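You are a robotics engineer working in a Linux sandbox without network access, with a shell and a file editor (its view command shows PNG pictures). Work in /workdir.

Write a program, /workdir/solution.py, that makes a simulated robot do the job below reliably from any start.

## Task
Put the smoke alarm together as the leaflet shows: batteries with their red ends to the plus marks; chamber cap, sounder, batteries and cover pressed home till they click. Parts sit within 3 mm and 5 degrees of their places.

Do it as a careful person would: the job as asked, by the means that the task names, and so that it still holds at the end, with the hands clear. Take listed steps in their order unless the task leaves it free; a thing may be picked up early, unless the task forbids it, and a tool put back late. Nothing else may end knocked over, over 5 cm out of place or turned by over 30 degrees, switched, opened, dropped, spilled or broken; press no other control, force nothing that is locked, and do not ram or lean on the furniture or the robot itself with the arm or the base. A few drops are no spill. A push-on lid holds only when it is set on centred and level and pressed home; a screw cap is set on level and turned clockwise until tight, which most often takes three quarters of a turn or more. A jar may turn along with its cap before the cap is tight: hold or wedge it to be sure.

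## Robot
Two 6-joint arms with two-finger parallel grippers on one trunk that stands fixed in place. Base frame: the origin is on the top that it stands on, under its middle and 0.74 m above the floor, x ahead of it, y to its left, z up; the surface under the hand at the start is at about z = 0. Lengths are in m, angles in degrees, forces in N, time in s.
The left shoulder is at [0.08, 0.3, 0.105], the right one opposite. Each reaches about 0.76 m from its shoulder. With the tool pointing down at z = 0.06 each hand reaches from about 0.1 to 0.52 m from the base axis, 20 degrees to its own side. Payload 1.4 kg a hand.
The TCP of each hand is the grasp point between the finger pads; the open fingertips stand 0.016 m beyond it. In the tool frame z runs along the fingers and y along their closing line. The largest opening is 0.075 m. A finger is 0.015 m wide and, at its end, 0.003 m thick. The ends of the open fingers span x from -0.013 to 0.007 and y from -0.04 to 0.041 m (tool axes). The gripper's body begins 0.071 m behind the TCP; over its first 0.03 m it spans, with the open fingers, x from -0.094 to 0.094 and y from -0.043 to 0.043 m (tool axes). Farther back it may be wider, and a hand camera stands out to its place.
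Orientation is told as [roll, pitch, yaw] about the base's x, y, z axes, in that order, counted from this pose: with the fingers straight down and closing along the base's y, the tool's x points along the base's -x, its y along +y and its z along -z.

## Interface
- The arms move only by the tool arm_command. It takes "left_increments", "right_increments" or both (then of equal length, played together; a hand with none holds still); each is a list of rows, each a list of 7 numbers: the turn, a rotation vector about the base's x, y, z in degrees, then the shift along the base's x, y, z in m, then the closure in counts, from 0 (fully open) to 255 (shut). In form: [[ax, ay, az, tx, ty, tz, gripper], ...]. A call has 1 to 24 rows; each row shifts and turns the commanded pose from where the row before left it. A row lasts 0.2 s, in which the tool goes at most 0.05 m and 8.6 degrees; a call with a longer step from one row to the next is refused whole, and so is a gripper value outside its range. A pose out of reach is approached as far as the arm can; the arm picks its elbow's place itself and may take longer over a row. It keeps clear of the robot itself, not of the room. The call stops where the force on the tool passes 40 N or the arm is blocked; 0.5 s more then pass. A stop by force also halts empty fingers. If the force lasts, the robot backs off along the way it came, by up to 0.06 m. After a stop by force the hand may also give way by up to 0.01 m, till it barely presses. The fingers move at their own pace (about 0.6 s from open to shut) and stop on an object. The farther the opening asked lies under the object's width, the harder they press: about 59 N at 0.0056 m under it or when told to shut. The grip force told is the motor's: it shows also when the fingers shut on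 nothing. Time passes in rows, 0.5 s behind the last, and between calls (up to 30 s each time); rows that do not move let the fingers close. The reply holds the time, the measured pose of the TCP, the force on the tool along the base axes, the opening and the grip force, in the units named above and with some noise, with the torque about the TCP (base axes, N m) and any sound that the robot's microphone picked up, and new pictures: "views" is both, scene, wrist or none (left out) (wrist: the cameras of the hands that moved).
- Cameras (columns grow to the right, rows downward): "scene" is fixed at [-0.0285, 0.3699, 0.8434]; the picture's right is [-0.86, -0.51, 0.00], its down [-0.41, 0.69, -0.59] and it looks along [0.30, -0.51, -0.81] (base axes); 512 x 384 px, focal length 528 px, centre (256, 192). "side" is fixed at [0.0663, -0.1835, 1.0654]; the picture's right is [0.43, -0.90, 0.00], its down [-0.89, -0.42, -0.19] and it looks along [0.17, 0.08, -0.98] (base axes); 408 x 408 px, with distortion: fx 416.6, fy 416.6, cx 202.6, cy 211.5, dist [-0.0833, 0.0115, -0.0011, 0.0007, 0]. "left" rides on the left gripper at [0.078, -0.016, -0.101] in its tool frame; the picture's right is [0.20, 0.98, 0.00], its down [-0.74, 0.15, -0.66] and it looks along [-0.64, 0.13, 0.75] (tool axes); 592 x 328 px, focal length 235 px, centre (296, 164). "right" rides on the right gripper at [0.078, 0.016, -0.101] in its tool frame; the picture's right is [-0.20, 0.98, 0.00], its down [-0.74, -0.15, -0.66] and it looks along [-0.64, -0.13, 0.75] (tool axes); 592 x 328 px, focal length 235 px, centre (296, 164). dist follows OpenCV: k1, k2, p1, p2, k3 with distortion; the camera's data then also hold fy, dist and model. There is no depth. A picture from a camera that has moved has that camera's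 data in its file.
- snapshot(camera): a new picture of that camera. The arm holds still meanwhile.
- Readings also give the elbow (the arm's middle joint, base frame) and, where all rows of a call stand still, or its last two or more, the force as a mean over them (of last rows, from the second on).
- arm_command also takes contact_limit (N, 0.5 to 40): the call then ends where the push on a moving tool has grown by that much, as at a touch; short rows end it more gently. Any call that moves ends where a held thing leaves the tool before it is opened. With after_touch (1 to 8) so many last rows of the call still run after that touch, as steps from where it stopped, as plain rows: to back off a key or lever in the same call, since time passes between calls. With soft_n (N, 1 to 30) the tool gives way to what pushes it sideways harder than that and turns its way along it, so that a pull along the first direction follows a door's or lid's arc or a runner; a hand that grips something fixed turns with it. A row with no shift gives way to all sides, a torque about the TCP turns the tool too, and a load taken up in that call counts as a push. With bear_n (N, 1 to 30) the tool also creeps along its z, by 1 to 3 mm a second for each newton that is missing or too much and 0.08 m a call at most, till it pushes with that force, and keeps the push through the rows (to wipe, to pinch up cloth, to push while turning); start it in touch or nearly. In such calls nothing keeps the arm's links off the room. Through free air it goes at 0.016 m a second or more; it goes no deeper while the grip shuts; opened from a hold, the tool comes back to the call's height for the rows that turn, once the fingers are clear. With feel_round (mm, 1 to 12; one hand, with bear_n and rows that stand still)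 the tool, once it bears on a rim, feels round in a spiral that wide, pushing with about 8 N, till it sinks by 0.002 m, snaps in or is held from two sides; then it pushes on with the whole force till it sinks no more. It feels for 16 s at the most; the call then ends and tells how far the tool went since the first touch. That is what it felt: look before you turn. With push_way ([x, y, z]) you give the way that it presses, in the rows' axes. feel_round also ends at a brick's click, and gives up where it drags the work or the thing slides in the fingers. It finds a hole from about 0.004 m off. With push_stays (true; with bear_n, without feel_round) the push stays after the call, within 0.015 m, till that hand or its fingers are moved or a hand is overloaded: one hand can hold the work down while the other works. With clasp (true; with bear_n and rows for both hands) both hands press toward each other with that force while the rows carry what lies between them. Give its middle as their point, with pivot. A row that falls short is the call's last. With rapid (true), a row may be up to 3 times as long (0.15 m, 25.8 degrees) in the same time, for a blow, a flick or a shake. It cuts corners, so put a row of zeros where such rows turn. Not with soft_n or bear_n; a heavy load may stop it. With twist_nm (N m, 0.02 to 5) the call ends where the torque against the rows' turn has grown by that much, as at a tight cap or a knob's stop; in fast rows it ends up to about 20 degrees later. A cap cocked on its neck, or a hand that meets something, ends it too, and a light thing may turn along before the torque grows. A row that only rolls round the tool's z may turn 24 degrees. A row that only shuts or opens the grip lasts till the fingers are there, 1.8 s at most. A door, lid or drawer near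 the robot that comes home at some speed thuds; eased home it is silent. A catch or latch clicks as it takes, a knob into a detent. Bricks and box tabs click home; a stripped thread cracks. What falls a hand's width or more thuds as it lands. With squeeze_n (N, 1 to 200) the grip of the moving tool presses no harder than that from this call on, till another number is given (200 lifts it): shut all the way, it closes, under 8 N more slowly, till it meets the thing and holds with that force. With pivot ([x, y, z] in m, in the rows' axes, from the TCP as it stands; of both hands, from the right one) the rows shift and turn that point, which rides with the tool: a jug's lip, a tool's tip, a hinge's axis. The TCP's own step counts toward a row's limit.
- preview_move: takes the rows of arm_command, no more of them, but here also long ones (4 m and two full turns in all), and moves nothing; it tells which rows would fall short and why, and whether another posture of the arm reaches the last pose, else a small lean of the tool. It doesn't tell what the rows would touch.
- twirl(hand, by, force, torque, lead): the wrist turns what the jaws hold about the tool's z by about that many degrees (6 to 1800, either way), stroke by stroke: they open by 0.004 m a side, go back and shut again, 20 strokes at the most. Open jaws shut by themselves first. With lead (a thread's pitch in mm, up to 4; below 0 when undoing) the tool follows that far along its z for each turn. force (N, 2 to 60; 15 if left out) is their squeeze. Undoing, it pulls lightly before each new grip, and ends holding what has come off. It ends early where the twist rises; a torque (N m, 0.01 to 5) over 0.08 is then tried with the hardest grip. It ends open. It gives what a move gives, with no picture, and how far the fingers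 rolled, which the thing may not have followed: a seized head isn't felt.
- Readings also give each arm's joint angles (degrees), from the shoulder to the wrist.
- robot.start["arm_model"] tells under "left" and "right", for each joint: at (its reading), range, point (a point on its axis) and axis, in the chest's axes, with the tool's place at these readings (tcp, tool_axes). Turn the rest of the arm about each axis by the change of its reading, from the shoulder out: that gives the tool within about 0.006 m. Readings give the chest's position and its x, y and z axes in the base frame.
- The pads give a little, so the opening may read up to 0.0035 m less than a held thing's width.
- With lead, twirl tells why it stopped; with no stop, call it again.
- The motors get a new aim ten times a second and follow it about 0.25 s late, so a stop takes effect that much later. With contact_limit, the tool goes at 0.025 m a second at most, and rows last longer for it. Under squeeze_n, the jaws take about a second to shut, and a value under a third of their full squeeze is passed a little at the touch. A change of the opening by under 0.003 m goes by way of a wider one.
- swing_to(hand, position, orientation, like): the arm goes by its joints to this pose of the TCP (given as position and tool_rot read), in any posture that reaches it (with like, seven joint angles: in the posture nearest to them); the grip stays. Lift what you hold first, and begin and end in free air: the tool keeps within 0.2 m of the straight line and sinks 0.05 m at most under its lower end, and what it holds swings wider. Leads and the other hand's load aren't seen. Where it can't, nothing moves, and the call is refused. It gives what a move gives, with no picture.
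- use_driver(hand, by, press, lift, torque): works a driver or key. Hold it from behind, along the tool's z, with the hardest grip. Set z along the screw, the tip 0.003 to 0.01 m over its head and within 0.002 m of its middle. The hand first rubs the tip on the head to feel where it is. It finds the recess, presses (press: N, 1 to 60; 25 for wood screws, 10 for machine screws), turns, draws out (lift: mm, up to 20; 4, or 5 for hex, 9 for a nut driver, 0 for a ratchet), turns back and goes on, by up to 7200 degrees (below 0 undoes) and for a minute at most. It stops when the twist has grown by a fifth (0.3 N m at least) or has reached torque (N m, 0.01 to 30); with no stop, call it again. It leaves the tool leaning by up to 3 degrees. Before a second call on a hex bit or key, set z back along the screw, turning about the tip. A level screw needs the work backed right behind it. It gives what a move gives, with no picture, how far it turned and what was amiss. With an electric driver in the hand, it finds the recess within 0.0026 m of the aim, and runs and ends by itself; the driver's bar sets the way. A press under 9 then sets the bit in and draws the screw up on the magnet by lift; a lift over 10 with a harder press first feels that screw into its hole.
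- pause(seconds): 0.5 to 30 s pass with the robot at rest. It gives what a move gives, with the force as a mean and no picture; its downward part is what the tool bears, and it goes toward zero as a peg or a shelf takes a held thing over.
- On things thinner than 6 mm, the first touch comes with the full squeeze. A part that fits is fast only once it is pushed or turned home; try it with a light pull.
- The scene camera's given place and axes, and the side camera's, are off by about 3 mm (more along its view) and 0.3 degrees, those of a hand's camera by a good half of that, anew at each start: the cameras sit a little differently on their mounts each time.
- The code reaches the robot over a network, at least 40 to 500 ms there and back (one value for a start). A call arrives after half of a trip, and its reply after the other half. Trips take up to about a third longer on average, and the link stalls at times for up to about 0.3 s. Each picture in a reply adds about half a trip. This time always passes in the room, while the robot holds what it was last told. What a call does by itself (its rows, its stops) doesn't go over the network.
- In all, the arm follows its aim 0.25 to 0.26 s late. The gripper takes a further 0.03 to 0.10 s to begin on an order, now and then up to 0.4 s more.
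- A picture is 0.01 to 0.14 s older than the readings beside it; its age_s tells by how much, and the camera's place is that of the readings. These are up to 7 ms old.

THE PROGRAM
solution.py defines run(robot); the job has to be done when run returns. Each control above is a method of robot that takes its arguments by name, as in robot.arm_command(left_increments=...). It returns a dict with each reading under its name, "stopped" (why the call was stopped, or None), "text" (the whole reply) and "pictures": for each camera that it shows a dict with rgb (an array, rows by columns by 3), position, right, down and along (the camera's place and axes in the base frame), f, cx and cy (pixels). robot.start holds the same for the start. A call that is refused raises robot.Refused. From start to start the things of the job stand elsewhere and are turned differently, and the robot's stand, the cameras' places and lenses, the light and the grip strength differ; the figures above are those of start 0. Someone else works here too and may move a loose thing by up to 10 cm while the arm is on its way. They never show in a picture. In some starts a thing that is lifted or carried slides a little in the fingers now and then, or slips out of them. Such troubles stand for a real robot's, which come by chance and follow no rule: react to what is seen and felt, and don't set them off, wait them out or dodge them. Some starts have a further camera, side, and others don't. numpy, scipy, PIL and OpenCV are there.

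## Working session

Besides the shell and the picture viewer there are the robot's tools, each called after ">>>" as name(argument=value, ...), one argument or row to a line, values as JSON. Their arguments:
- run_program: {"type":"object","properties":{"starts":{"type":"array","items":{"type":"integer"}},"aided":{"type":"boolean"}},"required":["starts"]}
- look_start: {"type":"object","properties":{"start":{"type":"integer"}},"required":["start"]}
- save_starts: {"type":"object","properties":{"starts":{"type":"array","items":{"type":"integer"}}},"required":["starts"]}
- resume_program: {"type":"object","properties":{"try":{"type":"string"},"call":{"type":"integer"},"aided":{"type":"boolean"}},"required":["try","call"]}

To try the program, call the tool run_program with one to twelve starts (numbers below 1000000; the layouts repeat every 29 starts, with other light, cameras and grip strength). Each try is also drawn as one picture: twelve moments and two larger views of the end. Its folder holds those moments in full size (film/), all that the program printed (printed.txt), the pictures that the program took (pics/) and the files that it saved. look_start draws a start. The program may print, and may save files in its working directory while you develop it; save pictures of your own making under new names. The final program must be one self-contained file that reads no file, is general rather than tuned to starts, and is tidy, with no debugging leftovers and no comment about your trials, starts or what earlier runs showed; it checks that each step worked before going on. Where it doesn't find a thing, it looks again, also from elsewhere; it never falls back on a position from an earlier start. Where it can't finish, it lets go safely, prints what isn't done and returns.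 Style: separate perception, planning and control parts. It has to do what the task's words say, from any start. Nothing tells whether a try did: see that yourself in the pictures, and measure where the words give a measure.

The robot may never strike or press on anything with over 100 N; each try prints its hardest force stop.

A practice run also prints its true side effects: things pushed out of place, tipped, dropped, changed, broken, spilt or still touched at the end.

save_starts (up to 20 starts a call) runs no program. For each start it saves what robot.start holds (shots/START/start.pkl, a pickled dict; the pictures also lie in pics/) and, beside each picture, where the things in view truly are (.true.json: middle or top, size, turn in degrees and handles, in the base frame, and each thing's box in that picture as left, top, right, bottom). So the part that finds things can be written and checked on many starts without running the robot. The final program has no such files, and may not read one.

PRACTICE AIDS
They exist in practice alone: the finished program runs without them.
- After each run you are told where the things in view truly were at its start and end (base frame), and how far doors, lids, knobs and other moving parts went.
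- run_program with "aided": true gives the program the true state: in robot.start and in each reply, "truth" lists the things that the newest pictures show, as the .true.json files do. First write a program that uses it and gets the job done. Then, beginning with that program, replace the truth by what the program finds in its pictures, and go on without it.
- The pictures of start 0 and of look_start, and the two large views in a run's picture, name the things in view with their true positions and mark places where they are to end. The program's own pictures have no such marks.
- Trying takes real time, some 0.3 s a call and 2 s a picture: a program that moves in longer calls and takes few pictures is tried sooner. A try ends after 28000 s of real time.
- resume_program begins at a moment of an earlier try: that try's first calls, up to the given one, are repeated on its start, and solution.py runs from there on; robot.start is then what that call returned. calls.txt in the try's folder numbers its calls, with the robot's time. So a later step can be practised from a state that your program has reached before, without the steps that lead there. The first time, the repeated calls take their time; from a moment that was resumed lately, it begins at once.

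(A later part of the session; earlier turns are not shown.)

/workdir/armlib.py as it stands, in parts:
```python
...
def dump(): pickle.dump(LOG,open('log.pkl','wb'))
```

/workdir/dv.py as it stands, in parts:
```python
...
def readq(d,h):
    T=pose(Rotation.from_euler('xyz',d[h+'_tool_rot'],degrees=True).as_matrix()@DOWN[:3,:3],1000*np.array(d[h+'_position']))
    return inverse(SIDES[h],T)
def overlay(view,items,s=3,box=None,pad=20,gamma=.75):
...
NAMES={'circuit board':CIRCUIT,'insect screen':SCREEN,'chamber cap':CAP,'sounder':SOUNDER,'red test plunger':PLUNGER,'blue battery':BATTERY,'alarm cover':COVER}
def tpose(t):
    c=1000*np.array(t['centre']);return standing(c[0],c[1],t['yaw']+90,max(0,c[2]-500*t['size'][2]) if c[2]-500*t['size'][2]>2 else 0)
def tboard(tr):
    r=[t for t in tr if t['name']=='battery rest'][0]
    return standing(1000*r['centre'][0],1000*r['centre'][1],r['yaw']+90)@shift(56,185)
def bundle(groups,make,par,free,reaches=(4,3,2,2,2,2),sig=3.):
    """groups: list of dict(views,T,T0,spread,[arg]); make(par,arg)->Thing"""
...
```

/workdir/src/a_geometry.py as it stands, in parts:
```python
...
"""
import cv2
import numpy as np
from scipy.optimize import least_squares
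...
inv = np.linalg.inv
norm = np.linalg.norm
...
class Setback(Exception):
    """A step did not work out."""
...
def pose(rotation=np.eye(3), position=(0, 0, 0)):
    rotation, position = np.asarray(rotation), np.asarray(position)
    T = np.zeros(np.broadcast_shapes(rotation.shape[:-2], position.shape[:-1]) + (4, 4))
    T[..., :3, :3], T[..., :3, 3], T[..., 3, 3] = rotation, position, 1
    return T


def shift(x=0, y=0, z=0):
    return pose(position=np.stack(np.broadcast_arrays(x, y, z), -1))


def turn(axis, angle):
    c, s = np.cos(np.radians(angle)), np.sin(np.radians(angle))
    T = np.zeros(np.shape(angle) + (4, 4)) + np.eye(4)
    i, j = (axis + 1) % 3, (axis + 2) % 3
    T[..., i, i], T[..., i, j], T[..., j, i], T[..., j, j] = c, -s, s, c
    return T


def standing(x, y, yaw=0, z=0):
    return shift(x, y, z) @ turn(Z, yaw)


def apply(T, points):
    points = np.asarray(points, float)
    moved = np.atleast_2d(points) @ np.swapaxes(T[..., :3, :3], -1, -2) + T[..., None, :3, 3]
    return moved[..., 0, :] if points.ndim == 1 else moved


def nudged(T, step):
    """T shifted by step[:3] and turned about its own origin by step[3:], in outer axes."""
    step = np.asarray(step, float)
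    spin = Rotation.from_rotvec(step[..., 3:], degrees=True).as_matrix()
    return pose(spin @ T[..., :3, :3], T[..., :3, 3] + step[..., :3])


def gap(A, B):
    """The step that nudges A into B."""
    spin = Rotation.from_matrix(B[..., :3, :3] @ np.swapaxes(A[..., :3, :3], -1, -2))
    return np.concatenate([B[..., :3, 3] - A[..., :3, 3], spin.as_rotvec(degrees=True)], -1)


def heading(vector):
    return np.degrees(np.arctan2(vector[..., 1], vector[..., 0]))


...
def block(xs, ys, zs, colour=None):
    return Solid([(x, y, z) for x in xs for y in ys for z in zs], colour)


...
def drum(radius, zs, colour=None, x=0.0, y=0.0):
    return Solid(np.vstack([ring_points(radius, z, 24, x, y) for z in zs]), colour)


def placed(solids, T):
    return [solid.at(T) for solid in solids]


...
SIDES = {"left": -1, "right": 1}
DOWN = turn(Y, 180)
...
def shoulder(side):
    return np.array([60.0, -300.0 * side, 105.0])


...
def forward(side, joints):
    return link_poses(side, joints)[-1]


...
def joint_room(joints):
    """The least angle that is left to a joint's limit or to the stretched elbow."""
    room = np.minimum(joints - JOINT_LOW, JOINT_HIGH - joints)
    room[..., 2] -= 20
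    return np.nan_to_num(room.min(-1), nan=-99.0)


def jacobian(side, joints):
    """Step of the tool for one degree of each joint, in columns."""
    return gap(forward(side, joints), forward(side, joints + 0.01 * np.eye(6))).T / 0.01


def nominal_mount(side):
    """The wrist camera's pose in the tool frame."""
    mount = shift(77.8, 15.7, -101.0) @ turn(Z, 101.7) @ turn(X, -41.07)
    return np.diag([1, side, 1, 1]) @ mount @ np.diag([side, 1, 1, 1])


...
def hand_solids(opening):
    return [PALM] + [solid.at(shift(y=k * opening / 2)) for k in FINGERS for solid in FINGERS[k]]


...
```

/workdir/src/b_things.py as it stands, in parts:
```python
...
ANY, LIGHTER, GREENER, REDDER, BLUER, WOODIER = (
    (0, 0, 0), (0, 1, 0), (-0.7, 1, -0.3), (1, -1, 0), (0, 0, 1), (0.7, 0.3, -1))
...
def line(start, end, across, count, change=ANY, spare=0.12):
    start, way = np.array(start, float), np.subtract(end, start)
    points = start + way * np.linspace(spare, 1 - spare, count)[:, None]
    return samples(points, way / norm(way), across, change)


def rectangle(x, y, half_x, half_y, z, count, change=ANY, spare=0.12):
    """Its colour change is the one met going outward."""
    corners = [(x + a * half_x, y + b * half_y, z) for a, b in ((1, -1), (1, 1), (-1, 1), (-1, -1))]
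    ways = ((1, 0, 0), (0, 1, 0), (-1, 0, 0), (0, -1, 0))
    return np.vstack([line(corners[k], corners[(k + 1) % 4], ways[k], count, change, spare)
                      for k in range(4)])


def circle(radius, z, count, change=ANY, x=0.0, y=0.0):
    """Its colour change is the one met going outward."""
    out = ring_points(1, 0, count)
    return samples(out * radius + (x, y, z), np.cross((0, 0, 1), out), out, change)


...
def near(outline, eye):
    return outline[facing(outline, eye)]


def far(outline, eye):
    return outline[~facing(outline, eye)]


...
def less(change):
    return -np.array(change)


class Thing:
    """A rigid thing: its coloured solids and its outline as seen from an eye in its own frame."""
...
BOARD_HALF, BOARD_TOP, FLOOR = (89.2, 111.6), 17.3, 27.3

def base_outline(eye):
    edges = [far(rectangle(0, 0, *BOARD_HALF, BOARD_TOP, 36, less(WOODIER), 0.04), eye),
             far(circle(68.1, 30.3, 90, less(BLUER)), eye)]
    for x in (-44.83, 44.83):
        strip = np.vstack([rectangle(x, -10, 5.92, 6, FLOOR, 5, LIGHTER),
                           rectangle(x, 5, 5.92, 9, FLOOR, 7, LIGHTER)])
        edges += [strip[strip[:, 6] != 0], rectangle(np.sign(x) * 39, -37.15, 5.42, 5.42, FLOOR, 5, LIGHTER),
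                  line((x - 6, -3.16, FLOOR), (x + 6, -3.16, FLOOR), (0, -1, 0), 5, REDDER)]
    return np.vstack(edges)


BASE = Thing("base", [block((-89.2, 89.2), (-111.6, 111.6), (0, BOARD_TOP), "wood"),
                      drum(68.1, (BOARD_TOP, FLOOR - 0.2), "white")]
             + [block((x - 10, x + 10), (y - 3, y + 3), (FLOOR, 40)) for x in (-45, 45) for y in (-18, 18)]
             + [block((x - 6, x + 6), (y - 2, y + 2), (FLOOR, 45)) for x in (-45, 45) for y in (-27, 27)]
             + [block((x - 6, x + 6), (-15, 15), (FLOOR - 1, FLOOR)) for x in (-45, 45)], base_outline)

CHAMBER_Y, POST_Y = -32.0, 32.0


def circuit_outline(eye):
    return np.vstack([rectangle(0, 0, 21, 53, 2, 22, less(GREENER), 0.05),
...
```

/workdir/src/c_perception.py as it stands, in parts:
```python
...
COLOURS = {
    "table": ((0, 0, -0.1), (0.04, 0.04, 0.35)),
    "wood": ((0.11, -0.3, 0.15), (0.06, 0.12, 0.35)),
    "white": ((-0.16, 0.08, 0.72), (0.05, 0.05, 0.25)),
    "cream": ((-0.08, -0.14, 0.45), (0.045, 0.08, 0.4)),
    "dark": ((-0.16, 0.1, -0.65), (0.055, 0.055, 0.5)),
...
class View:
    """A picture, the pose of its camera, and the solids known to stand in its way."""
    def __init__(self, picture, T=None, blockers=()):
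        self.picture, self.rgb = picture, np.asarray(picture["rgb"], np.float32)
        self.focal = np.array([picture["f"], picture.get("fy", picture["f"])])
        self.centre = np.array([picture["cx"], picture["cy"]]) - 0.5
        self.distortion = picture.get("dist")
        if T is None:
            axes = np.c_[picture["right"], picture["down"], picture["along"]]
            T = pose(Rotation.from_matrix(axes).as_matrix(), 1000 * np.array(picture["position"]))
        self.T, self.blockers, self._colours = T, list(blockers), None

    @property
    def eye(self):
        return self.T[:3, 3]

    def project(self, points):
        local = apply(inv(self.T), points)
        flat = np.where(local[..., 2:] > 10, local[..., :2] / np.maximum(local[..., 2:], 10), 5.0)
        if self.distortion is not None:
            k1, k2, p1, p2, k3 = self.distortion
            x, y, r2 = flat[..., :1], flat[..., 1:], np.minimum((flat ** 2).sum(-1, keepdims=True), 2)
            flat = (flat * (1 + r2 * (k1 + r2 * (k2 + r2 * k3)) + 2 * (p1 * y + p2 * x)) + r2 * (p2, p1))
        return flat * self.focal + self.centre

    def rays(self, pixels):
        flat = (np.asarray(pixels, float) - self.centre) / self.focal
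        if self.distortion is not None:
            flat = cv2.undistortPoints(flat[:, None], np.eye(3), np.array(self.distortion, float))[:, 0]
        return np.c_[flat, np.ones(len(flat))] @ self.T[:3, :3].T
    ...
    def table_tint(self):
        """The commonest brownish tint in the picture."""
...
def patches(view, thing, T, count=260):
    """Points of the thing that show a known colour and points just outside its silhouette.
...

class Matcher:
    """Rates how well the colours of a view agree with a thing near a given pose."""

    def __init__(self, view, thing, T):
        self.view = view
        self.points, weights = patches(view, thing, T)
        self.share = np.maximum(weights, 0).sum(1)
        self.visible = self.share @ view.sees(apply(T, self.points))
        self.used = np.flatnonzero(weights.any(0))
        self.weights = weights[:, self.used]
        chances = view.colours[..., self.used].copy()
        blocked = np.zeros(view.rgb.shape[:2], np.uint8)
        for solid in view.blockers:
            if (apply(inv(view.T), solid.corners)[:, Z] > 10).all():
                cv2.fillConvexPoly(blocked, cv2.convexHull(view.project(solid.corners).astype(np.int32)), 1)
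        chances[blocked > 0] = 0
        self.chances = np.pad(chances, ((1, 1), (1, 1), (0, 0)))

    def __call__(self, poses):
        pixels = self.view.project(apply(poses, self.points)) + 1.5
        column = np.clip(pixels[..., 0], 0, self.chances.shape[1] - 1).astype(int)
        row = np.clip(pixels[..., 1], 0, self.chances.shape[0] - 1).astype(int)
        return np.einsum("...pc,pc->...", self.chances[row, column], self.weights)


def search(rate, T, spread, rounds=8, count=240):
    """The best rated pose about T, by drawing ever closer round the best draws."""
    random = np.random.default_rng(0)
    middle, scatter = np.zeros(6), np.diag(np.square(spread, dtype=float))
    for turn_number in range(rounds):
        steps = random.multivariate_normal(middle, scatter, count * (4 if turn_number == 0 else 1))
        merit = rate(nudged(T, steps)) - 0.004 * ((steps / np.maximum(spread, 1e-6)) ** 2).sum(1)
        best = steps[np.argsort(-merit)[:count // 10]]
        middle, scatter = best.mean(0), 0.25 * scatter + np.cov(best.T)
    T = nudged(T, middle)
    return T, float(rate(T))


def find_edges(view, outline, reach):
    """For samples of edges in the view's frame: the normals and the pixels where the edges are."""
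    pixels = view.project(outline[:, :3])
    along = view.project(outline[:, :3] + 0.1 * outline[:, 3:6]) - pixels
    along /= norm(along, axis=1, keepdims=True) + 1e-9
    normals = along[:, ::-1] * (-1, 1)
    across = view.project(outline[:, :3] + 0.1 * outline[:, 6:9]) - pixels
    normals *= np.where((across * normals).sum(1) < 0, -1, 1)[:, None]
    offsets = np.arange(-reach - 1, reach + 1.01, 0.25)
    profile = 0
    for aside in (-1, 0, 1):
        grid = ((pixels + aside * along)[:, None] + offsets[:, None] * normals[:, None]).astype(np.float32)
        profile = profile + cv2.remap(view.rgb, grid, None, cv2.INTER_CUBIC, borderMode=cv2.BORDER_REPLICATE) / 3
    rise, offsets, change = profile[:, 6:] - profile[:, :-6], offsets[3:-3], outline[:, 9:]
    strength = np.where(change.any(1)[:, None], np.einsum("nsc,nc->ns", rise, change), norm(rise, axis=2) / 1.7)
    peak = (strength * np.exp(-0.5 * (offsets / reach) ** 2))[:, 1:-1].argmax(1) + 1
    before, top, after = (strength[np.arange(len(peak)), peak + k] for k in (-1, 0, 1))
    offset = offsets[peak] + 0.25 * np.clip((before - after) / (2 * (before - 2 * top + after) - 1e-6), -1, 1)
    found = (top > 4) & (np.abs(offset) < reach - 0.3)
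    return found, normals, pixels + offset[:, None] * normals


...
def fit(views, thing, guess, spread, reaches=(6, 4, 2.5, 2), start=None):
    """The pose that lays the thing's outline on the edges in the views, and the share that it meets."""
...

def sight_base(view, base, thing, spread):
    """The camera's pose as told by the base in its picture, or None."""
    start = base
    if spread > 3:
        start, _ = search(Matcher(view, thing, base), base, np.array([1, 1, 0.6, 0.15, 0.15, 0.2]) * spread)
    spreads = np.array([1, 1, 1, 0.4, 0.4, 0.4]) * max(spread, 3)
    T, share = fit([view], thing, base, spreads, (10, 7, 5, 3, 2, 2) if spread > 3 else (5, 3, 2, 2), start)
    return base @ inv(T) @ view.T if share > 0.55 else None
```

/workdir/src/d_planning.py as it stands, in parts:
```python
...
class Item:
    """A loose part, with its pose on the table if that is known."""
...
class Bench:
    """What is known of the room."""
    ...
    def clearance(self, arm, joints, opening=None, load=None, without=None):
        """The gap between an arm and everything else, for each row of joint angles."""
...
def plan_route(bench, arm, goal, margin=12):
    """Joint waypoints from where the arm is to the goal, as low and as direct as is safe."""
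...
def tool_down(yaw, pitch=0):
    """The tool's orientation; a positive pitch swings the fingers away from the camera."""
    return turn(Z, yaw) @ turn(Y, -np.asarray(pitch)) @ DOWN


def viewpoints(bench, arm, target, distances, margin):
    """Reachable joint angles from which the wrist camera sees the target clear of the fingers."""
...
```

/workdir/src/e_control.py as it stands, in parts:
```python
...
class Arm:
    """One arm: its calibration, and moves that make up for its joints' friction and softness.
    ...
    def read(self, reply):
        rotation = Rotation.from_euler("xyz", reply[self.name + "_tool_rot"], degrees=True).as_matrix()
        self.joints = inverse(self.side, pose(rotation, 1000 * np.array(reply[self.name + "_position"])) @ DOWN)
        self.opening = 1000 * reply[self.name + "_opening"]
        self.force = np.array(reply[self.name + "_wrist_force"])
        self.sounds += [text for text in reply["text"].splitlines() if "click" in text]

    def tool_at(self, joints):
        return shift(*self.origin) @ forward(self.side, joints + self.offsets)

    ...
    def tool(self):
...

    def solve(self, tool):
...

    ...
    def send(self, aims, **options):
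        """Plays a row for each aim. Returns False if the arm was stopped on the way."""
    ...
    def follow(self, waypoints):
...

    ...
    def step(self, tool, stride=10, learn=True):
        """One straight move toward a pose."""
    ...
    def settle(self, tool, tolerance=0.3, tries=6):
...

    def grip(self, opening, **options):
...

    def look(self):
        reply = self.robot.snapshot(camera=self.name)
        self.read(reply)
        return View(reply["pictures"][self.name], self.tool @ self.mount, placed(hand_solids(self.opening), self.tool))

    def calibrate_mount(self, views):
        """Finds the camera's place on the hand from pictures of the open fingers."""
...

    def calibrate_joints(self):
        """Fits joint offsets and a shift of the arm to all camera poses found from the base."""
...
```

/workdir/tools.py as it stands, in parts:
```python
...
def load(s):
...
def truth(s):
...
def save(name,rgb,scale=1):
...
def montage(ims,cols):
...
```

```bash
cd /workdir; python - <<'E'
p='/workdir/src/c_perception.py';s=open(p).read()
a=s.index('class Matcher');b=s.index('def search')
s=s[:a]+'''class Matcher:
    """Rates how well the colours of a view agree with a thing near a given pose."""

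    def __init__(self, view, thing, T):
        self.view = view
        self.points, weights = patches(view, thing, T)
        used = np.flatnonzero(weights.any(0))
        self.weights = weights[:, used]
        self.shares = np.c_[np.maximum(weights, 0).sum(1), np.maximum(-weights, 0).sum(1)]
        self.chances = np.pad(view.colours[..., used] * view.open[..., None], ((1, 1), (1, 1), (0, 0)))
        self.open = np.pad(view.open, 1)
        self.visible = self.sample(T)[1][0]

    def sample(self, poses):
        """For the inside and the fringe: the share with the thing's colours, and the share in sight."""
        pixels = self.view.project(apply(poses, self.points)) + 1.5
        column = np.clip(pixels[..., 0], 0, self.open.shape[1] - 1).astype(int)
        row = np.clip(pixels[..., 1], 0, self.open.shape[0] - 1).astype(int)
        agreement = np.einsum("...pc,pc->...p", self.chances[row, column], np.abs(self.weights))
        return agreement @ (self.shares > 0), self.open[row, column] @ self.shares

    def __call__(self, poses):
        coloured, seen = self.sample(poses)
        return coloured / np.maximum(seen, 0.3) @ (1, -1)


'''+s[b:]
s=s.replace('''    @property
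    def colours(self):
        """For each pixel, the chance of each colour of the palette."""
        if self._colours is None:
            tints = self.tints() - self.table_tint().astype(np.float32)
            odds = np.dstack([(1 + (((tints - middle) / spread) ** 2).sum(-1) / 4) ** -4
                              for middle, spread in np.array(list(COLOURS.values()), np.float32)])
            self._colours = odds / (odds.sum(-1, keepdims=True) + 1e-3)
        return self._colours
''','''    @cached_property
    def colours(self):
        """For each pixel, the chance of each colour of the palette."""
        tints = self.tints() - self.table_tint().astype(np.float32)
        odds = np.dstack([(1 + (((tints - middle) / spread) ** 2).sum(-1) / 4) ** -4
                          for middle, spread in np.array(list(COLOURS.values()), np.float32)])
        return odds / (odds.sum(-1, keepdims=True) + 1e-3)

    @cached_property
    def open(self):
        """1 for each pixel that no blocker covers, else 0."""
        mask = np.ones(self.rgb.shape[:2], np.uint8)
        for solid in self.blockers:
            if (apply(inv(self.T), solid.corners)[:, Z] > 10).all():
                cv2.fillConvexPoly(mask, cv2.convexHull(self.project(solid.corners).astype(np.int32)), 0)
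        return mask.astype(np.float32)
''').replace("self.T, self.blockers, self._colours = T, list(blockers), None","self.T, self.blockers = T, list(blockers)")
s=s.replace('''def search(rate, T, spread, rounds=8, count=240):''','''def search(rate, T, spread, rounds=8, count=240, seed=0):''').replace("default_rng(0)","default_rng(seed)")
s=s.replace('''    offsets = np.arange(-reach - 1, reach + 1.01, 0.25)''','''    half = max(3, int(reach))
    offsets = np.arange(-4 * reach - half - 1, 4 * reach + half + 1.01) / 4''').replace('''profile[:, 6:] - profile[:, :-6], offsets[3:-3]''','''profile[:, 2 * half:] - profile[:, :-2 * half], offsets[half:-half]''')
open(p,'w').write(s)
p='/workdir/src/a_geometry.py';s=open(p).read()
s=s.replace("import cv2\n","from functools import cached_property\n\nimport cv2\n");open(p,'w').write(s)
E
cat > t.py <<'E'
from dv import *
R=[];G=[]
for run in ('006_start4','006_start10','006_start15','005_start1'):
    L=pickle.load(open(f'runs/{run}/log.pkl','rb'))
    B=standing(*L[-1]['c']*1000,L[-1]['a']) if '006' in run else tboard(truth(1))
    for d in L:
        if d['tag']!='base' or 'pictures' not in d or not d['pictures']: continue
        h=d['hand'];tool=forward(SIDES[h],readq(d,h))
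        v=View(d['pictures'][h],tool@nominal_mount(SIDES[h]),placed(hand_solids(75),tool))
        M=Matcher(v,BASE,B);o=[]
        for seed in range(3):
            S,sc=search(M,B,np.array([1,1,.6,.15,.15,.2])*25,seed=seed)
            T,sh=fit([v],BASE,B,(25,25,25,10,10,10),(14,10,7,5,3,2,2),S);o.append((sh,T))
        R.append([x[0] for x in o]+[M.visible]);sh,T=max(o,key=lambda x:x[0])
        if sh>.85: G.append((d['pictures'][h],B@inv(T)@v.T,B,h,run))
R=np.array(R);print((R[:,:3]>.8).mean(),(R[:,:3].max(1)>.8).mean(),len(R));print(R[R[:,:3].min(1)<.8])
pickle.dump(G,open('tmp/baseviews.pkl','wb'))
E
python t.py
```

```text
0.9691358024691358 0.9814814814814815 54
[[0.54 0.54 0.55 0.52]
 [0.96 0.45 0.46 0.22]]
```

```bash
cd /workdir; cat > t.py <<'E'
from dv import *
G0=pickle.load(open('tmp/baseviews.pkl','rb'))
def make(p,arg):
    def o(eye):
        E=[far(rectangle(0,0,p['hx'],p['hy'],p['zb'],36,less(WOODIER),.04),eye),near(rectangle(0,0,p['gx'],p['gy'],0,20,less(WOODIER),.04),eye),
           far(circle(p['r1'],p['z1'],90,less(BLUER)),eye),near(circle(p['r2'],p['z2'],60,WOODIER),eye)]
        for k in(-1,1):
            x=k*p['bx']
            st=np.vstack([rectangle(x,-10,p['bh'],6,27.3,5,LIGHTER),rectangle(x,5,p['bh'],9,27.3,7,LIGHTER)])
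            E+=[st[st[:,6]!=0],rectangle(k*p['px'],p['py'],p['ph'],p['ph'],27.3,5,LIGHTER),line((x-6,p['sy'],27.3),(x+6,p['sy'],27.3),(0,-1,0),5,REDDER)]
        return np.vstack(E)
    return Thing('b',BASE.solids,o)
par=dict(hx=89.2,hy=111.6,zb=17.3,gx=90,gy=112.5,r1=68.1,z1=30.3,r2=69,z2=18,bx=44.83,bh=5.92,px=39,py=-37.15,ph=5.42,sy=-3.16)
G=[]
for pic,C,B,h,run in G0:
    tool=C@inv(nominal_mount(SIDES[h]));G.append(dict(views=[View(pic,C,placed(hand_solids(75),tool))],T=B,T0=B,spread=(5,5,5,2,2,2)))
par['bx']=45
par=bundle(G,make,par,[k for k in par if k!='bx'],(3,2,2,2,2))
save('a.png',montage([overlay(g['views'][0],[(make(par,0),g['T'])],2,(80,0,520,250)) for g in (G[4],G[7],G[16],G[21],G[33],G[45])],2))
E
rm tmp/a.png; python t.py
```

```text
3 med 0.16 share 0.93
2 med 0.129 share 0.96
2 med 0.127 share 0.94
2 med 0.129 share 0.94
2 med 0.128 share 0.94
hx=89.51(0.04), hy=111.98(0.06), zb=17.39(0.06), gx=89.77(0.11), gy=111.95(0.22), r1=68.43(0.03), z1=30.49(0.04), r2=68.08(0.18), z2=18.70(2.74), bh=5.91(0.01), px=39.14(0.02), py=-37.29(0.03), ph=5.43(0.01), sy=-3.15(0.03)
```

View /workdir/tmp/a.png

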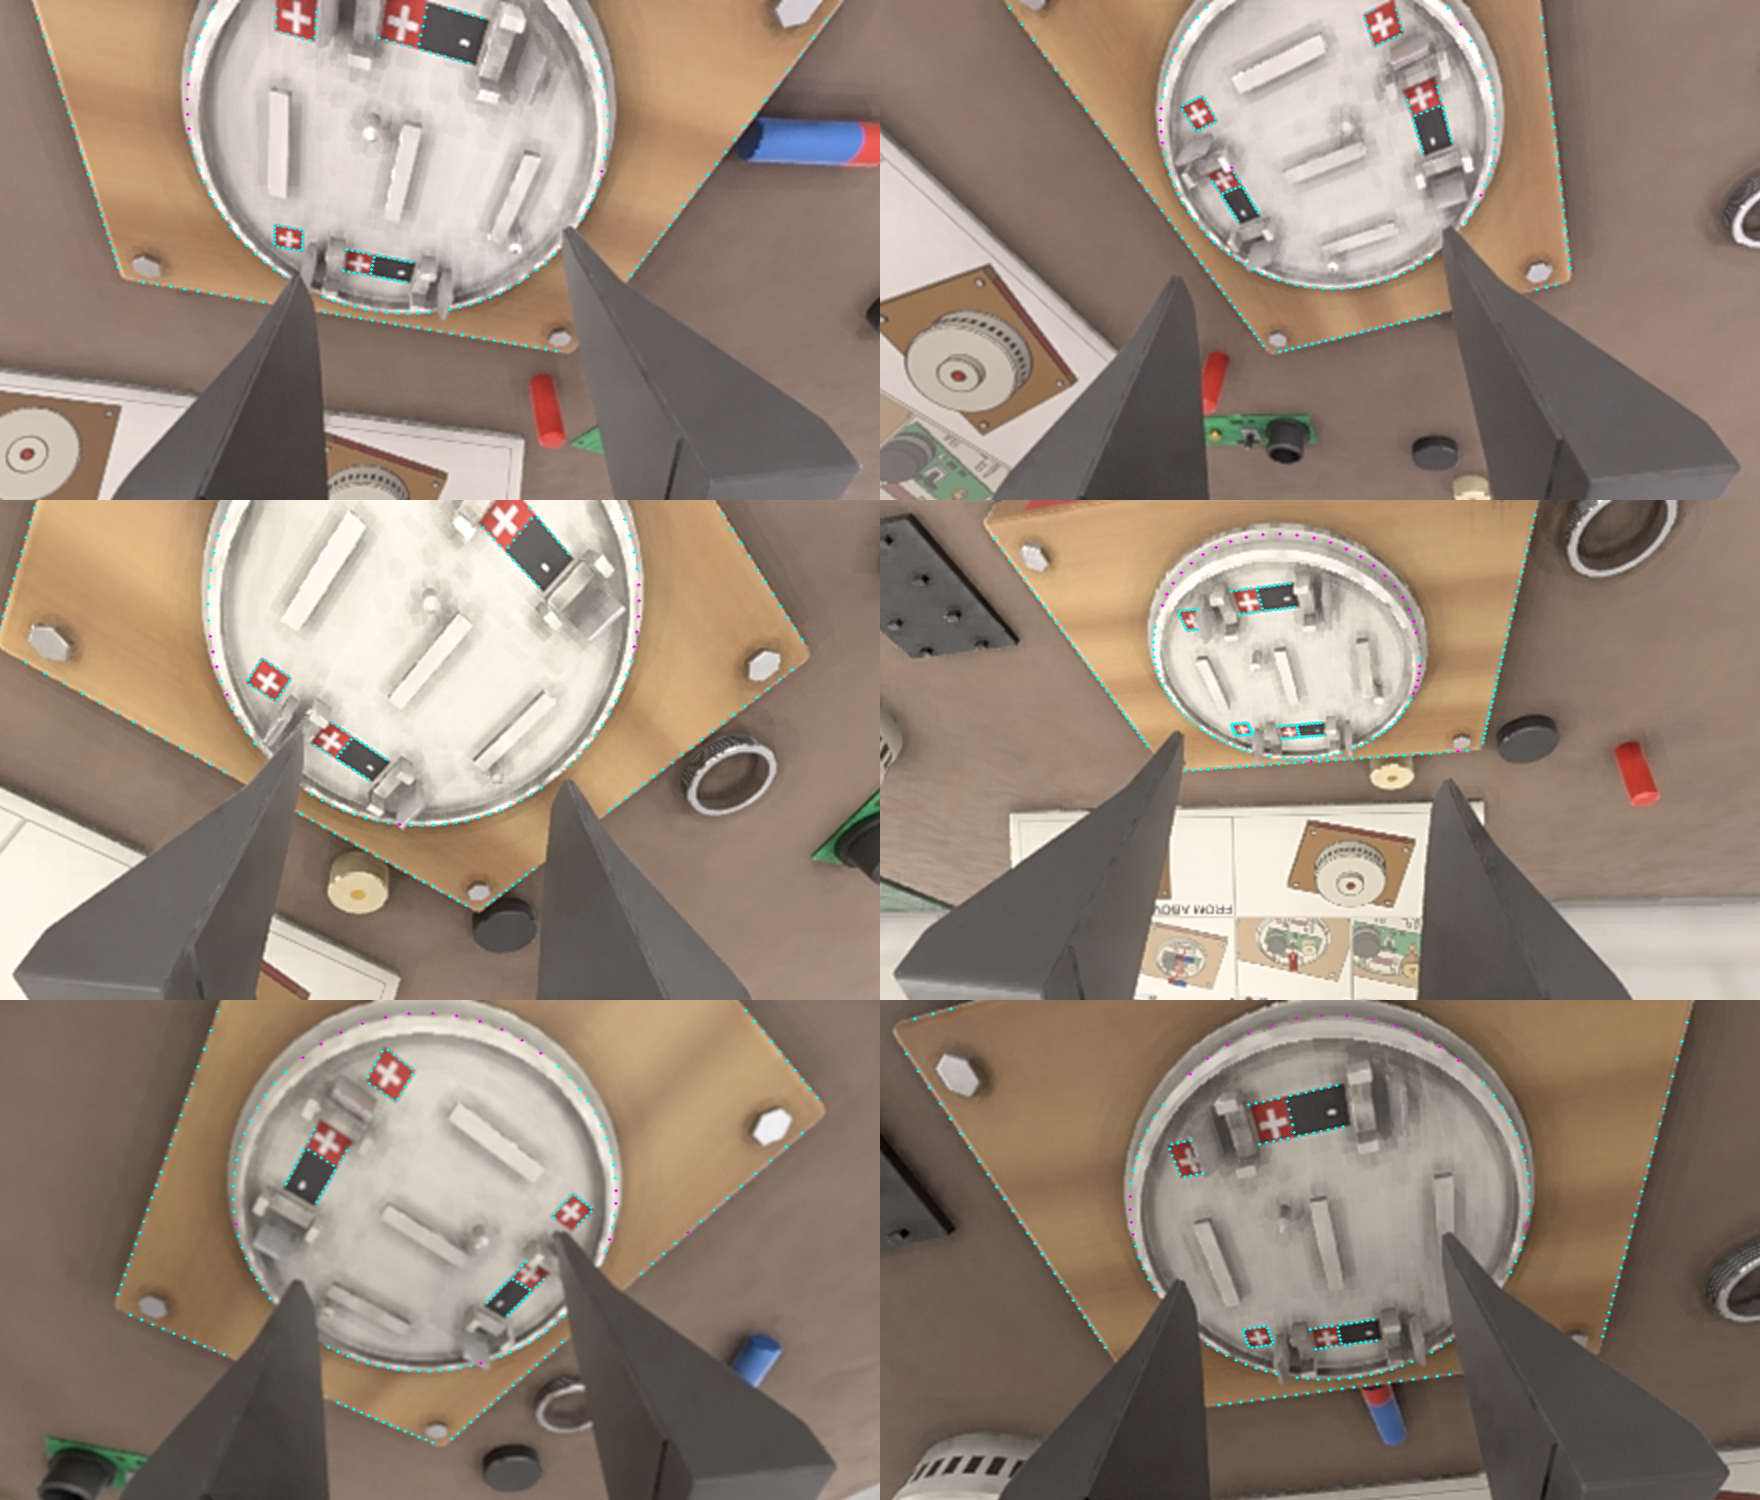

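```bash
cd /workdir; sed -i 's/27\.3/28/g; s/zb=17.3/zb=18,z0=0/; s/z1=30.3,r2=69,z2=18/z1=31.2,r2=71,z2=18.2/; s/p\[.gy.\],0,20/p["gy"],p["z0"],20/; s/^save.*//; s/^par=bundle.*/par=bundle(G,make,par,[k for k in par if k!="bx"],(3,2,2,2,2,2),sig=1);pickle.dump((G,par),open("tmp\/bb.pkl","wb"))/' t.py; sed -i 's/^BOARD_HALF, BOARD_TOP, FLOOR = .*/BOARD_HALF, BOARD_TOP, FLOOR = (89.5, 112), 18.0, 28.0/' src/b_things.py; python t.py
```

```text
3 med 0.155 share 0.93
2 med 0.132 share 0.95
2 med 0.129 share 0.96
2 med 0.128 share 0.96
2 med 0.128 share 0.96
2 med 0.128 share 0.96
hx=89.50(0.04), hy=111.97(0.06), zb=18.09(0.06), z0=0.20(0.93), gx=89.66(0.21), gy=111.95(0.22), r1=68.42(0.03), z1=31.20(0.04), r2=72.84(0.05), z2=19.99(0.20), bh=5.92(0.01), px=39.14(0.02), py=-37.28(0.03), ph=5.43(0.01), sy=-3.15(0.03)
```

```bash
cd /workdir; python - <<'E'
p='/workdir/src/b_things.py';s=open(p).read()
a=s.index('def base_outline');b=s.index('CHAMBER_Y, POST_Y')
s=s[:a]+'''def base_outline(eye):
    rim = circle(68.4, 31.2, 90, less(BLUER))
    steepness = ((rim[:, :3] - eye) * rim[:, 6:9]).sum(1) / (eye[Z] - 31.2)
    edges = [far(rectangle(0, 0, *BOARD_HALF, BOARD_TOP, 36, less(WOODIER), 0.04), eye),
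             near(rectangle(0, 0, *BOARD_HALF, 0, 16, less(WOODIER), 0.04), eye),
             rim[steepness > 0.45], circle(72.85, 20, 90, WOODIER)]
    for k in (-1, 1):
        strip = np.vstack([rectangle(45 * k, -10, 5.92, 6, FLOOR, 5, LIGHTER),
                           rectangle(45 * k, 5, 5.92, 9, FLOOR, 7, LIGHTER)])
        edges += [strip[strip[:, 6] != 0], rectangle(39.14 * k, -37.28, 5.43, 5.43, FLOOR, 5, LIGHTER),
                  line((45 * k - 6, -3.15, FLOOR), (45 * k + 6, -3.15, FLOOR), (0, -1, 0), 5, REDDER)]
    return np.vstack(edges)


BASE = Thing("base", [block((-89.5, 89.5), (-112, 112), (0, BOARD_TOP), "wood"),
                      drum(71, (BOARD_TOP, FLOOR - 0.2), "white")]
             + [block((x - 10, x + 10), (y - 3, y + 3), (FLOOR, 41)) for x in (-45, 45) for y in (-18, 18)]
             + [block((x - 6, x + 6), (y - 2, y + 2), (FLOOR, 46)) for x in (-45, 45) for y in (-27, 27)]
             + [block((x - 6, x + 6), (-15, 15), (FLOOR - 1, FLOOR)) for x in (-45, 45)], base_outline)

'''+s[b:]
open(p,'w').write(s)
p='/workdir/src/c_perception.py';s=open(p).read()
a=s.index('def sight_base')
s=s[:a]+'''def sight(view, thing, T, doubt):
    """The camera's pose as told by a fixed thing at T in its picture, or None."""
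    spread = np.array([1, 1, 1, 0.4, 0.4, 0.4]) * doubt
    seen, share = fit([view], thing, T, spread, (8, 5, 3, 2, 2))
    for seed in range(3):
        if share < 0.75:
            start, _ = search(Matcher(view, thing, T), T, doubt * np.array([1, 1, 0.6, 0.15, 0.15, 0.2]), seed=seed)
            seen, share = max((seen, share), fit([view], thing, T, spread, (14, 10, 7, 5, 3, 2, 2), start),
                              key=lambda result: result[1])
    return T @ inv(seen) @ view.T if share > 0.65 else None
'''
open(p,'w').write(s)
E
cat > src/f_job.py <<'E'
from e_control import *  # BUILD-DROP


# =============================================================================
# The job
# =============================================================================

class Job:
    def __init__(self, robot):
        self.robot, self.bench = robot, Bench()
        self.bench.arms = [Arm(robot, name) for name in SIDES]
        self.assembly = BASE

    def travel(self, arm, goal):
        arm.follow(plan_route(self.bench, arm, goal, 12 if arm.sightings else 25))

    def park(self, arm):
        """Folds an arm up where it is in the least way."""
        bearing, radius = (axis.ravel() for axis in np.meshgrid(np.arange(-45, 46, 15), (170, 200, 230)))
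        tools = shift(*shoulder(arm.side)[:2]) @ turn(Z, arm.side * bearing) @ shift(radius - 44, 0, 130) @ DOWN
        joints = arm.solve(tools)
        merit = np.minimum(self.bench.clearance(arm, joints), 30) - 0.1 * np.abs(bearing + 15) - 0.02 * radius
        self.travel(arm, joints[np.argmax(np.where(joint_room(joints) > 3, merit, -999))])

    def sight_base(self, arm, view, doubt):
        camera = sight(view, self.assembly, self.bench.base, doubt)
        if camera is not None:
            arm.sightings.append((arm.joints, camera, norm(camera[:3, 3] - self.bench.base[:3, 3])))
        return camera

    def calibrate(self, arm):
        """Looks at the base from several sides to learn where the hand and its camera truly are."""
        target = apply(self.bench.base, (0, 0, FLOOR))
        views, visited = [], []
        while len(arm.sightings) < 4:
            options = viewpoints(self.bench, arm, target, (190, 230, 280, 350, 450), 15 if arm.sightings else 30)
            if len(views) > 8 or not len(options):
                raise Setback("the %s camera cannot make out the base" % arm.name)
            cameras = arm.tool_at(options) @ arm.mount
            merit = -0.25 * np.abs(norm(cameras[:, :3, 3] - target, axis=1) - (190 if arm.sightings else 250))
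            merit -= 0.5 * np.abs(apply(inv(cameras), target)[:, X])
            if visited:
                merit += norm((options[:, None] - visited) * (1, 1, 1, 1, 1, 0.5), axis=-1).min(1)
            else:
                merit -= 0.3 * np.abs(options[:, 5])
            visited.append(options[np.argmax(merit)])
            self.travel(arm, visited[-1])
            views.append(arm.look())
            if self.sight_base(arm, views[-1], 8 if arm.sightings else 25) is not None:
                arm.calibrate_joints()
        arm.calibrate_mount(views)
        arm.calibrate_joints()
E
cat > devrun.py <<'E'
"dev: logging proxy + truth helpers"
import sys;sys.path.insert(0,'/workdir/src');sys.path.insert(0,'/workdir')
from dv import *
from f_job import *
LOG=[]
TXT=open('dev.txt','w')
def say(*a): print(*a,file=TXT,flush=True)
class Proxy:
    def __init__(s,r): s.r=r;s.start=r.start;s.Refused=r.Refused;s.last=r.start;s.n=0;s.truth=r.start.get('truth')
    def __getattr__(s,name):
        def f(**k):
            d=getattr(s.r,name)(**k);s.last=d;s.n+=1
            if d.get('truth'): s.truth=d['truth']
            ex=[l for l in d['text'].split('\n') if not l.startswith(('left_','right_','chest','t:')) and 'joints allow' not in l]
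            if ex or d['stopped']: say('   !',s.n,name,d['stopped'],ex)
            return d
        return f
def from_truth(job,tr,start=None):
    b=job.bench;b.base=tboard(tr)
    for t in tr:
        if t['name']=='leaflet': b.leaflet=standing(1000*t['centre'][0],1000*t['centre'][1],t['yaw']+90)
        if t['name'] in NAMES: b.items.append(Item(NAMES[t['name']],tpose(t)))
def dump(): pickle.dump(LOG,open('log.pkl','wb'))
E
cat > solution.py <<'E'
import sys; sys.path.insert(0,'/workdir')
from devrun import *
def run(robot):
    R=Proxy(robot);job=Job(R);from_truth(job,robot.start['truth']);b=job.bench
    rg=np.random.default_rng(0)
    try:
        for a in b.arms: job.park(a)
        for a in sorted(b.arms,key=lambda a:-norm(shoulder(a.side)-b.base[:3,3])):
            job.calibrate(a);say(a.name,'cal',a.offsets,a.origin,gap(nominal_mount(a.side),a.mount),R.n)
            n0=len(a.sightings)
            op=viewpoints(b,a,apply(b.base,(0,0,28)),(190,260,350,420,500),20);vis=[s[0] for s in a.sightings]
            for k in range(10):
                q=op[np.argmax(norm((op[:,None]-vis)*(2,1,1,1,1,.4),axis=-1).min(1))];vis.append(q)
                try: job.travel(a,q)
                except Setback as e: say(e);continue
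                v=a.look();C=job.sight_base(a,v,8)
                say('  ',a.joints,None if C is None else gap(a.tool,C@inv(a.mount)))
            LOG.append(dict(tag='cal',h=a.name,S=list(a.sightings),mount=a.mount,n0=n0));a.calibrate_joints();say(a.name,'cal',a.offsets,a.origin)
            if a is not min(b.arms,key=lambda a:norm(shoulder(a.side)-b.base[:3,3])): job.park(a)
        be=heading(b.base[:3,3]-shoulder(a.side))
        for yaw,xy in((0,(-70,-80)),(90*a.side,(60,-90))):
            T=b.base@shift(*xy,18+16+25)@tool_down(be+yaw-heading(b.base[:3,0]))
            job.travel(a,a.solve(T));a.grip(0)
            for k in range(5):
                T2=nudged(T,np.r_[rg.normal(0,1.5,3),0,0,0]);o=[gap(T2,a.tool)[:3]]
                for i in range(3): a.step(T2);o.append(gap(T2,a.tool)[:3])
                say('fine',*o,gap(T2,a.tool)[3:])
            a.settle(T);q0=a.joints;R.pause(seconds=5);a.read(R.last);say('creep',a.joints-q0,a.leads)
            for dz in (5,10,14,17,20,22):
                T2=shift(z=-dz)@T;a.step(T2);say('down',dz,gap(T2,a.tool),a.force)
            a0=a.aim;q0=a.joints;J=jacobian(a.side,a.joints+a.offsets)
            for dz in (2,4,6,8,11,14,17,20,14,8):
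                a.send([a0+np.linalg.solve(J,[0,0,-dz,0,0,0])]*3)
                tq=np.array(R.last[a.name+'_ft_torque'])
                say('press',dz,gap(T2,a.tool),a.force,'defl',a.aim-a.joints,'tau',(J[:3].T@a.force*180/np.pi/1000+J[3:].T@tq))
            a.step(T,learn=False)
    finally: dump()
E
```

```text
(no output)
```

>>> run_program(
  starts=[4,10],
  aided=true,
)

```text
start 4: the program crashed; ended at 8 s after 4 calls; force stops 0; side effects: none; picture: runs/007_start4/film.png
truly, at the start (base frame, m): circuit board middle [0.48, 0.015, 0.013], turned 166.0 degrees; insect screen middle [0.144, -0.084, 0.005], turned -27.0 degrees; red test plunger middle [0.457, -0.073, 0.022], turned 55.0 degrees; chamber cap middle [0.343, 0.083, 0.006], turned -125.0 degrees; sounder middle [0.328, 0.151, 0.008], turned -165.0 degrees; blue battery middle [0.282, -0.044, 0.007], turned 102.0 degrees; blue battery middle [0.126, -0.156, 0.007], turned 21.0 degrees; alarm cover middle [0.379, -0.525, 0.027], turned -91.0 degrees; battery rest middle [0.265, -0.375, 0.006], turned -90.0 degrees; leaflet middle [0.618, -0.268, 0.133], turned -90.0 degrees
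truly, at the end (base frame, m): circuit board middle [0.48, 0.015, 0.013], turned 166.0 degrees; insect screen middle [0.144, -0.084, 0.005], turned -27.0 degrees; red test plunger middle [0.457, -0.073, 0.022], turned 55.0 degrees; sounder middle [0.328, 0.151, 0.008], turned -165.0 degrees; blue battery middle [0.282, -0.044, 0.007], turned 102.0 degrees; blue battery middle [0.126, -0.156, 0.007], turned 21.0 degrees; alarm cover middle [0.379, -0.525, 0.027], turned -91.0 degrees; battery rest middle [0.265, -0.375, 0.006], turned -90.0 degrees; leaflet middle [0.618, -0.268, 0.133], turned -90.0 degrees
Traceback (most recent call last):
  File "solution.py", line 9, in run
    job.calibrate(a);say(a.name,'cal',a.offsets,a.origin,gap(nominal_mount(a.side),a.mount),R.n)
    ~~~~~~~~~~~~~^^^
  File "/workdir/src/f_job.py", line 48, in calibrate
    views.append(arm.look())
                 ~~~~~~~~^^
  File "/workdir/src/e_control.py", line 129, in look
    self.read(reply)
    ~~~~~~~~~^^^^^^^
  File "/workdir/src/e_control.py", line 31, in read
    rotation = Rotation.from_euler("xyz", reply[self.name + "_tool_rot"], degrees=True).as_matrix()
                                          ~~~~~^^^^^^^^^^^^^^^^^^^^^^^^^
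KeyError: 'left_tool_rot'

start 10: the program crashed; ended at 9 s after 4 calls; force stops 0; side effects: none; picture: runs/007_start10/film.png
truly, at the start (base frame, m): circuit board middle [0.218, 0.448, 0.013], turned 26.0 degrees; insect screen middle [0.279, 0.357, 0.005], turned 91.0 degrees; red test plunger middle [0.44, 0.423, 0.022], turned 62.0 degrees; chamber cap middle [0.416, 0.351, 0.006], turned -22.0 degrees; sounder middle [0.435, 0.262, 0.008], turned 80.0 degrees; blue battery middle [0.176, 0.334, 0.007], turned 135.0 degrees; blue battery middle [0.136, 0.03, 0.007], turned -4.0 degrees; alarm cover middle [0.318, -0.146, 0.027], turned 178.0 degrees; leaflet middle [0.577, 0.119, 0.133], turned -93.0 degrees; battery rest middle [0.265, 0.025, 0.006], turned -90.0 degrees; white pizza box lid flap middle [0.21, -0.682, 0.002], turned to 0.0 degrees (shut 90.0, open 0.0)
truly, at the end (base frame, m): circuit board middle [0.218, 0.448, 0.013], turned 26.0 degrees; insect screen middle [0.279, 0.357, 0.005], turned 91.0 degrees; red test plunger middle [0.44, 0.423, 0.022], turned 62.0 degrees; chamber cap middle [0.416, 0.351, 0.006], turned -22.0 degrees; sounder middle [0.435, 0.262, 0.008], turned 80.0 degrees; blue battery middle [0.176, 0.334, 0.007], turned 135.0 degrees; blue battery middle [0.136, 0.03, 0.007], turned -4.0 degrees; alarm cover middle [0.318, -0.146, 0.027], turned 178.0 degrees; battery rest middle [0.265, 0.025, 0.006], turned -90.0 degrees; leaflet middle [0.577, 0.119, 0.133], turned -93.0 degrees
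truly, parts that move: white pizza box lid flap turns from 90 (shut) to 0 (open) degrees: 0 at the start, 0 to 0 on the way, 0 at the end
Traceback (most recent call last):
  File "solution.py", line 9, in run
    job.calibrate(a);say(a.name,'cal',a.offsets,a.origin,gap(nominal_mount(a.side),a.mount),R.n)
    ~~~~~~~~~~~~~^^^
  File "/workdir/src/f_job.py", line 48, in calibrate
    views.append(arm.look())
                 ~~~~~~~~^^
  File "/workdir/src/e_control.py", line 129, in look
    self.read(reply)
    ~~~~~~~~~^^^^^^^
  File "/workdir/src/e_control.py", line 31, in read
    rotation = Rotation.from_euler("xyz", reply[self.name + "_tool_rot"], degrees=True).as_matrix()
                                          ~~~~~^^^^^^^^^^^^^^^^^^^^^^^^^
KeyError: 'right_tool_rot'
```

```bash
cd /workdir; python - <<'E'
p='/workdir/src/e_control.py';s=open(p).read()
s=s.replace('''        reply = self.robot.snapshot(camera=self.name)
        self.read(reply)
        return View(reply["pictures"][self.name], self.tool''','''        self.send([self.aim], views="wrist")
        return View(self.pictures[self.name], self.tool''').replace('''        self.force = np''','''        self.pictures = reply.get("pictures")
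        self.force = np''')
open(p,'w').write(s)
E
```

```text
(no output)
```

>>> run_program(
  starts=[4,10],
  aided=true,
)

```text
start 4: the program crashed; ended at 89 s after 36 calls; force stops 0; side effects: none; picture: runs/008_start4/film.png
truly, at the start (base frame, m): circuit board middle [0.48, 0.015, 0.013], turned 166.0 degrees; insect screen middle [0.144, -0.084, 0.005], turned -27.0 degrees; red test plunger middle [0.457, -0.073, 0.022], turned 55.0 degrees; chamber cap middle [0.343, 0.083, 0.006], turned -125.0 degrees; sounder middle [0.328, 0.151, 0.008], turned -165.0 degrees; blue battery middle [0.282, -0.044, 0.007], turned 102.0 degrees; blue battery middle [0.126, -0.156, 0.007], turned 21.0 degrees; alarm cover middle [0.379, -0.525, 0.027], turned -91.0 degrees; battery rest middle [0.265, -0.375, 0.006], turned -90.0 degrees; leaflet middle [0.618, -0.268, 0.133], turned -90.0 degrees
truly, at the end (base frame, m): circuit board middle [0.48, 0.015, 0.013], turned 166.0 degrees; insect screen middle [0.144, -0.084, 0.005], turned -27.0 degrees; red test plunger middle [0.457, -0.073, 0.022], turned 55.0 degrees; chamber cap middle [0.343, 0.083, 0.006], turned -125.0 degrees; sounder middle [0.328, 0.151, 0.008], turned -165.0 degrees; blue battery middle [0.282, -0.044, 0.007], turned 102.0 degrees; blue battery middle [0.126, -0.156, 0.007], turned 21.0 degrees; alarm cover middle [0.379, -0.525, 0.027], turned -91.0 degrees; battery rest middle [0.265, -0.375, 0.006], turned -90.0 degrees; leaflet middle [0.618, -0.268, 0.133], turned -90.0 degrees
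Traceback (most recent call last):
  File "solution.py", line 9, in run
    job.calibrate(a);say(a.name,'cal',a.offsets,a.origin,gap(nominal_mount(a.side),a.mount),R.n)
    ~~~~~~~~~~~~~^^^
  File "/workdir/src/f_job.py", line 47, in calibrate
    self.travel(arm, visited[-1])
    ~~~~~~~~~~~^^^^^^^^^^^^^^^^^^
  File "/workdir/src/f_job.py", line 15, in travel
    arm.follow(plan_route(self.bench, arm, goal, 12 if arm.sightings else 25))
               ~~~~~~~~~~^^^^^^^^^^^^^^^^^^^^^^^^^^^^^^^^^^^^^^^^^^^^^^^^^^^^
  File "/workdir/src/d_planning.py", line 94, in plan_route
    raise Setback("no free way for the %s arm" % arm.name)
a_geometry.Setback: no free way for the right arm

start 10: the program crashed; ended at 104 s after 38 calls; force stops 0; side effects: none; picture: runs/008_start10/film.png
truly, at the start (base frame, m): circuit board middle [0.218, 0.448, 0.013], turned 26.0 degrees; insect screen middle [0.279, 0.357, 0.005], turned 91.0 degrees; red test plunger middle [0.44, 0.423, 0.022], turned 62.0 degrees; chamber cap middle [0.416, 0.351, 0.006], turned -22.0 degrees; sounder middle [0.435, 0.262, 0.008], turned 80.0 degrees; blue battery middle [0.176, 0.334, 0.007], turned 135.0 degrees; blue battery middle [0.136, 0.03, 0.007], turned -4.0 degrees; alarm cover middle [0.318, -0.146, 0.027], turned 178.0 degrees; leaflet middle [0.577, 0.119, 0.133], turned -93.0 degrees; battery rest middle [0.265, 0.025, 0.006], turned -90.0 degrees; white pizza box lid flap middle [0.21, -0.682, 0.002], turned to 0.0 degrees (shut 90.0, open 0.0)
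truly, at the end (base frame, m): circuit board middle [0.218, 0.448, 0.013], turned 26.0 degrees; insect screen middle [0.279, 0.357, 0.005], turned 91.0 degrees; red test plunger middle [0.44, 0.423, 0.022], turned 62.0 degrees; chamber cap middle [0.416, 0.351, 0.006], turned -22.0 degrees; sounder middle [0.435, 0.262, 0.008], turned 80.0 degrees; blue battery middle [0.176, 0.334, 0.007], turned 135.0 degrees; blue battery middle [0.136, 0.03, 0.007], turned -4.0 degrees; alarm cover middle [0.218, -0.141, 0.027], turned 179.0 degrees; battery rest middle [0.265, 0.025, 0.006], turned -90.0 degrees; leaflet middle [0.577, 0.119, 0.133], turned -93.0 degrees; white pizza box lid flap middle [0.21, -0.682, 0.002], turned to 0.0 degrees (shut 90.0, open 0.0)
truly, parts that move: white pizza box lid flap turns from 90 (shut) to 0 (open) degrees: 0 at the start, 0 to 0 on the way, 0 at the end
Traceback (most recent call last):
  File "solution.py", line 9, in run
    job.calibrate(a);say(a.name,'cal',a.offsets,a.origin,gap(nominal_mount(a.side),a.mount),R.n)
    ~~~~~~~~~~~~~^^^
  File "/workdir/src/f_job.py", line 47, in calibrate
    self.travel(arm, visited[-1])
    ~~~~~~~~~~~^^^^^^^^^^^^^^^^^^
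  File "/workdir/src/f_job.py", line 15, in travel
    arm.follow(plan_route(self.bench, arm, goal, 12 if arm.sightings else 25))
               ~~~~~~~~~~^^^^^^^^^^^^^^^^^^^^^^^^^^^^^^^^^^^^^^^^^^^^^^^^^^^^
  File "/workdir/src/d_planning.py", line 94, in plan_route
    raise Setback("no free way for the %s arm" % arm.name)
a_geometry.Setback: no free way for the left arm
```

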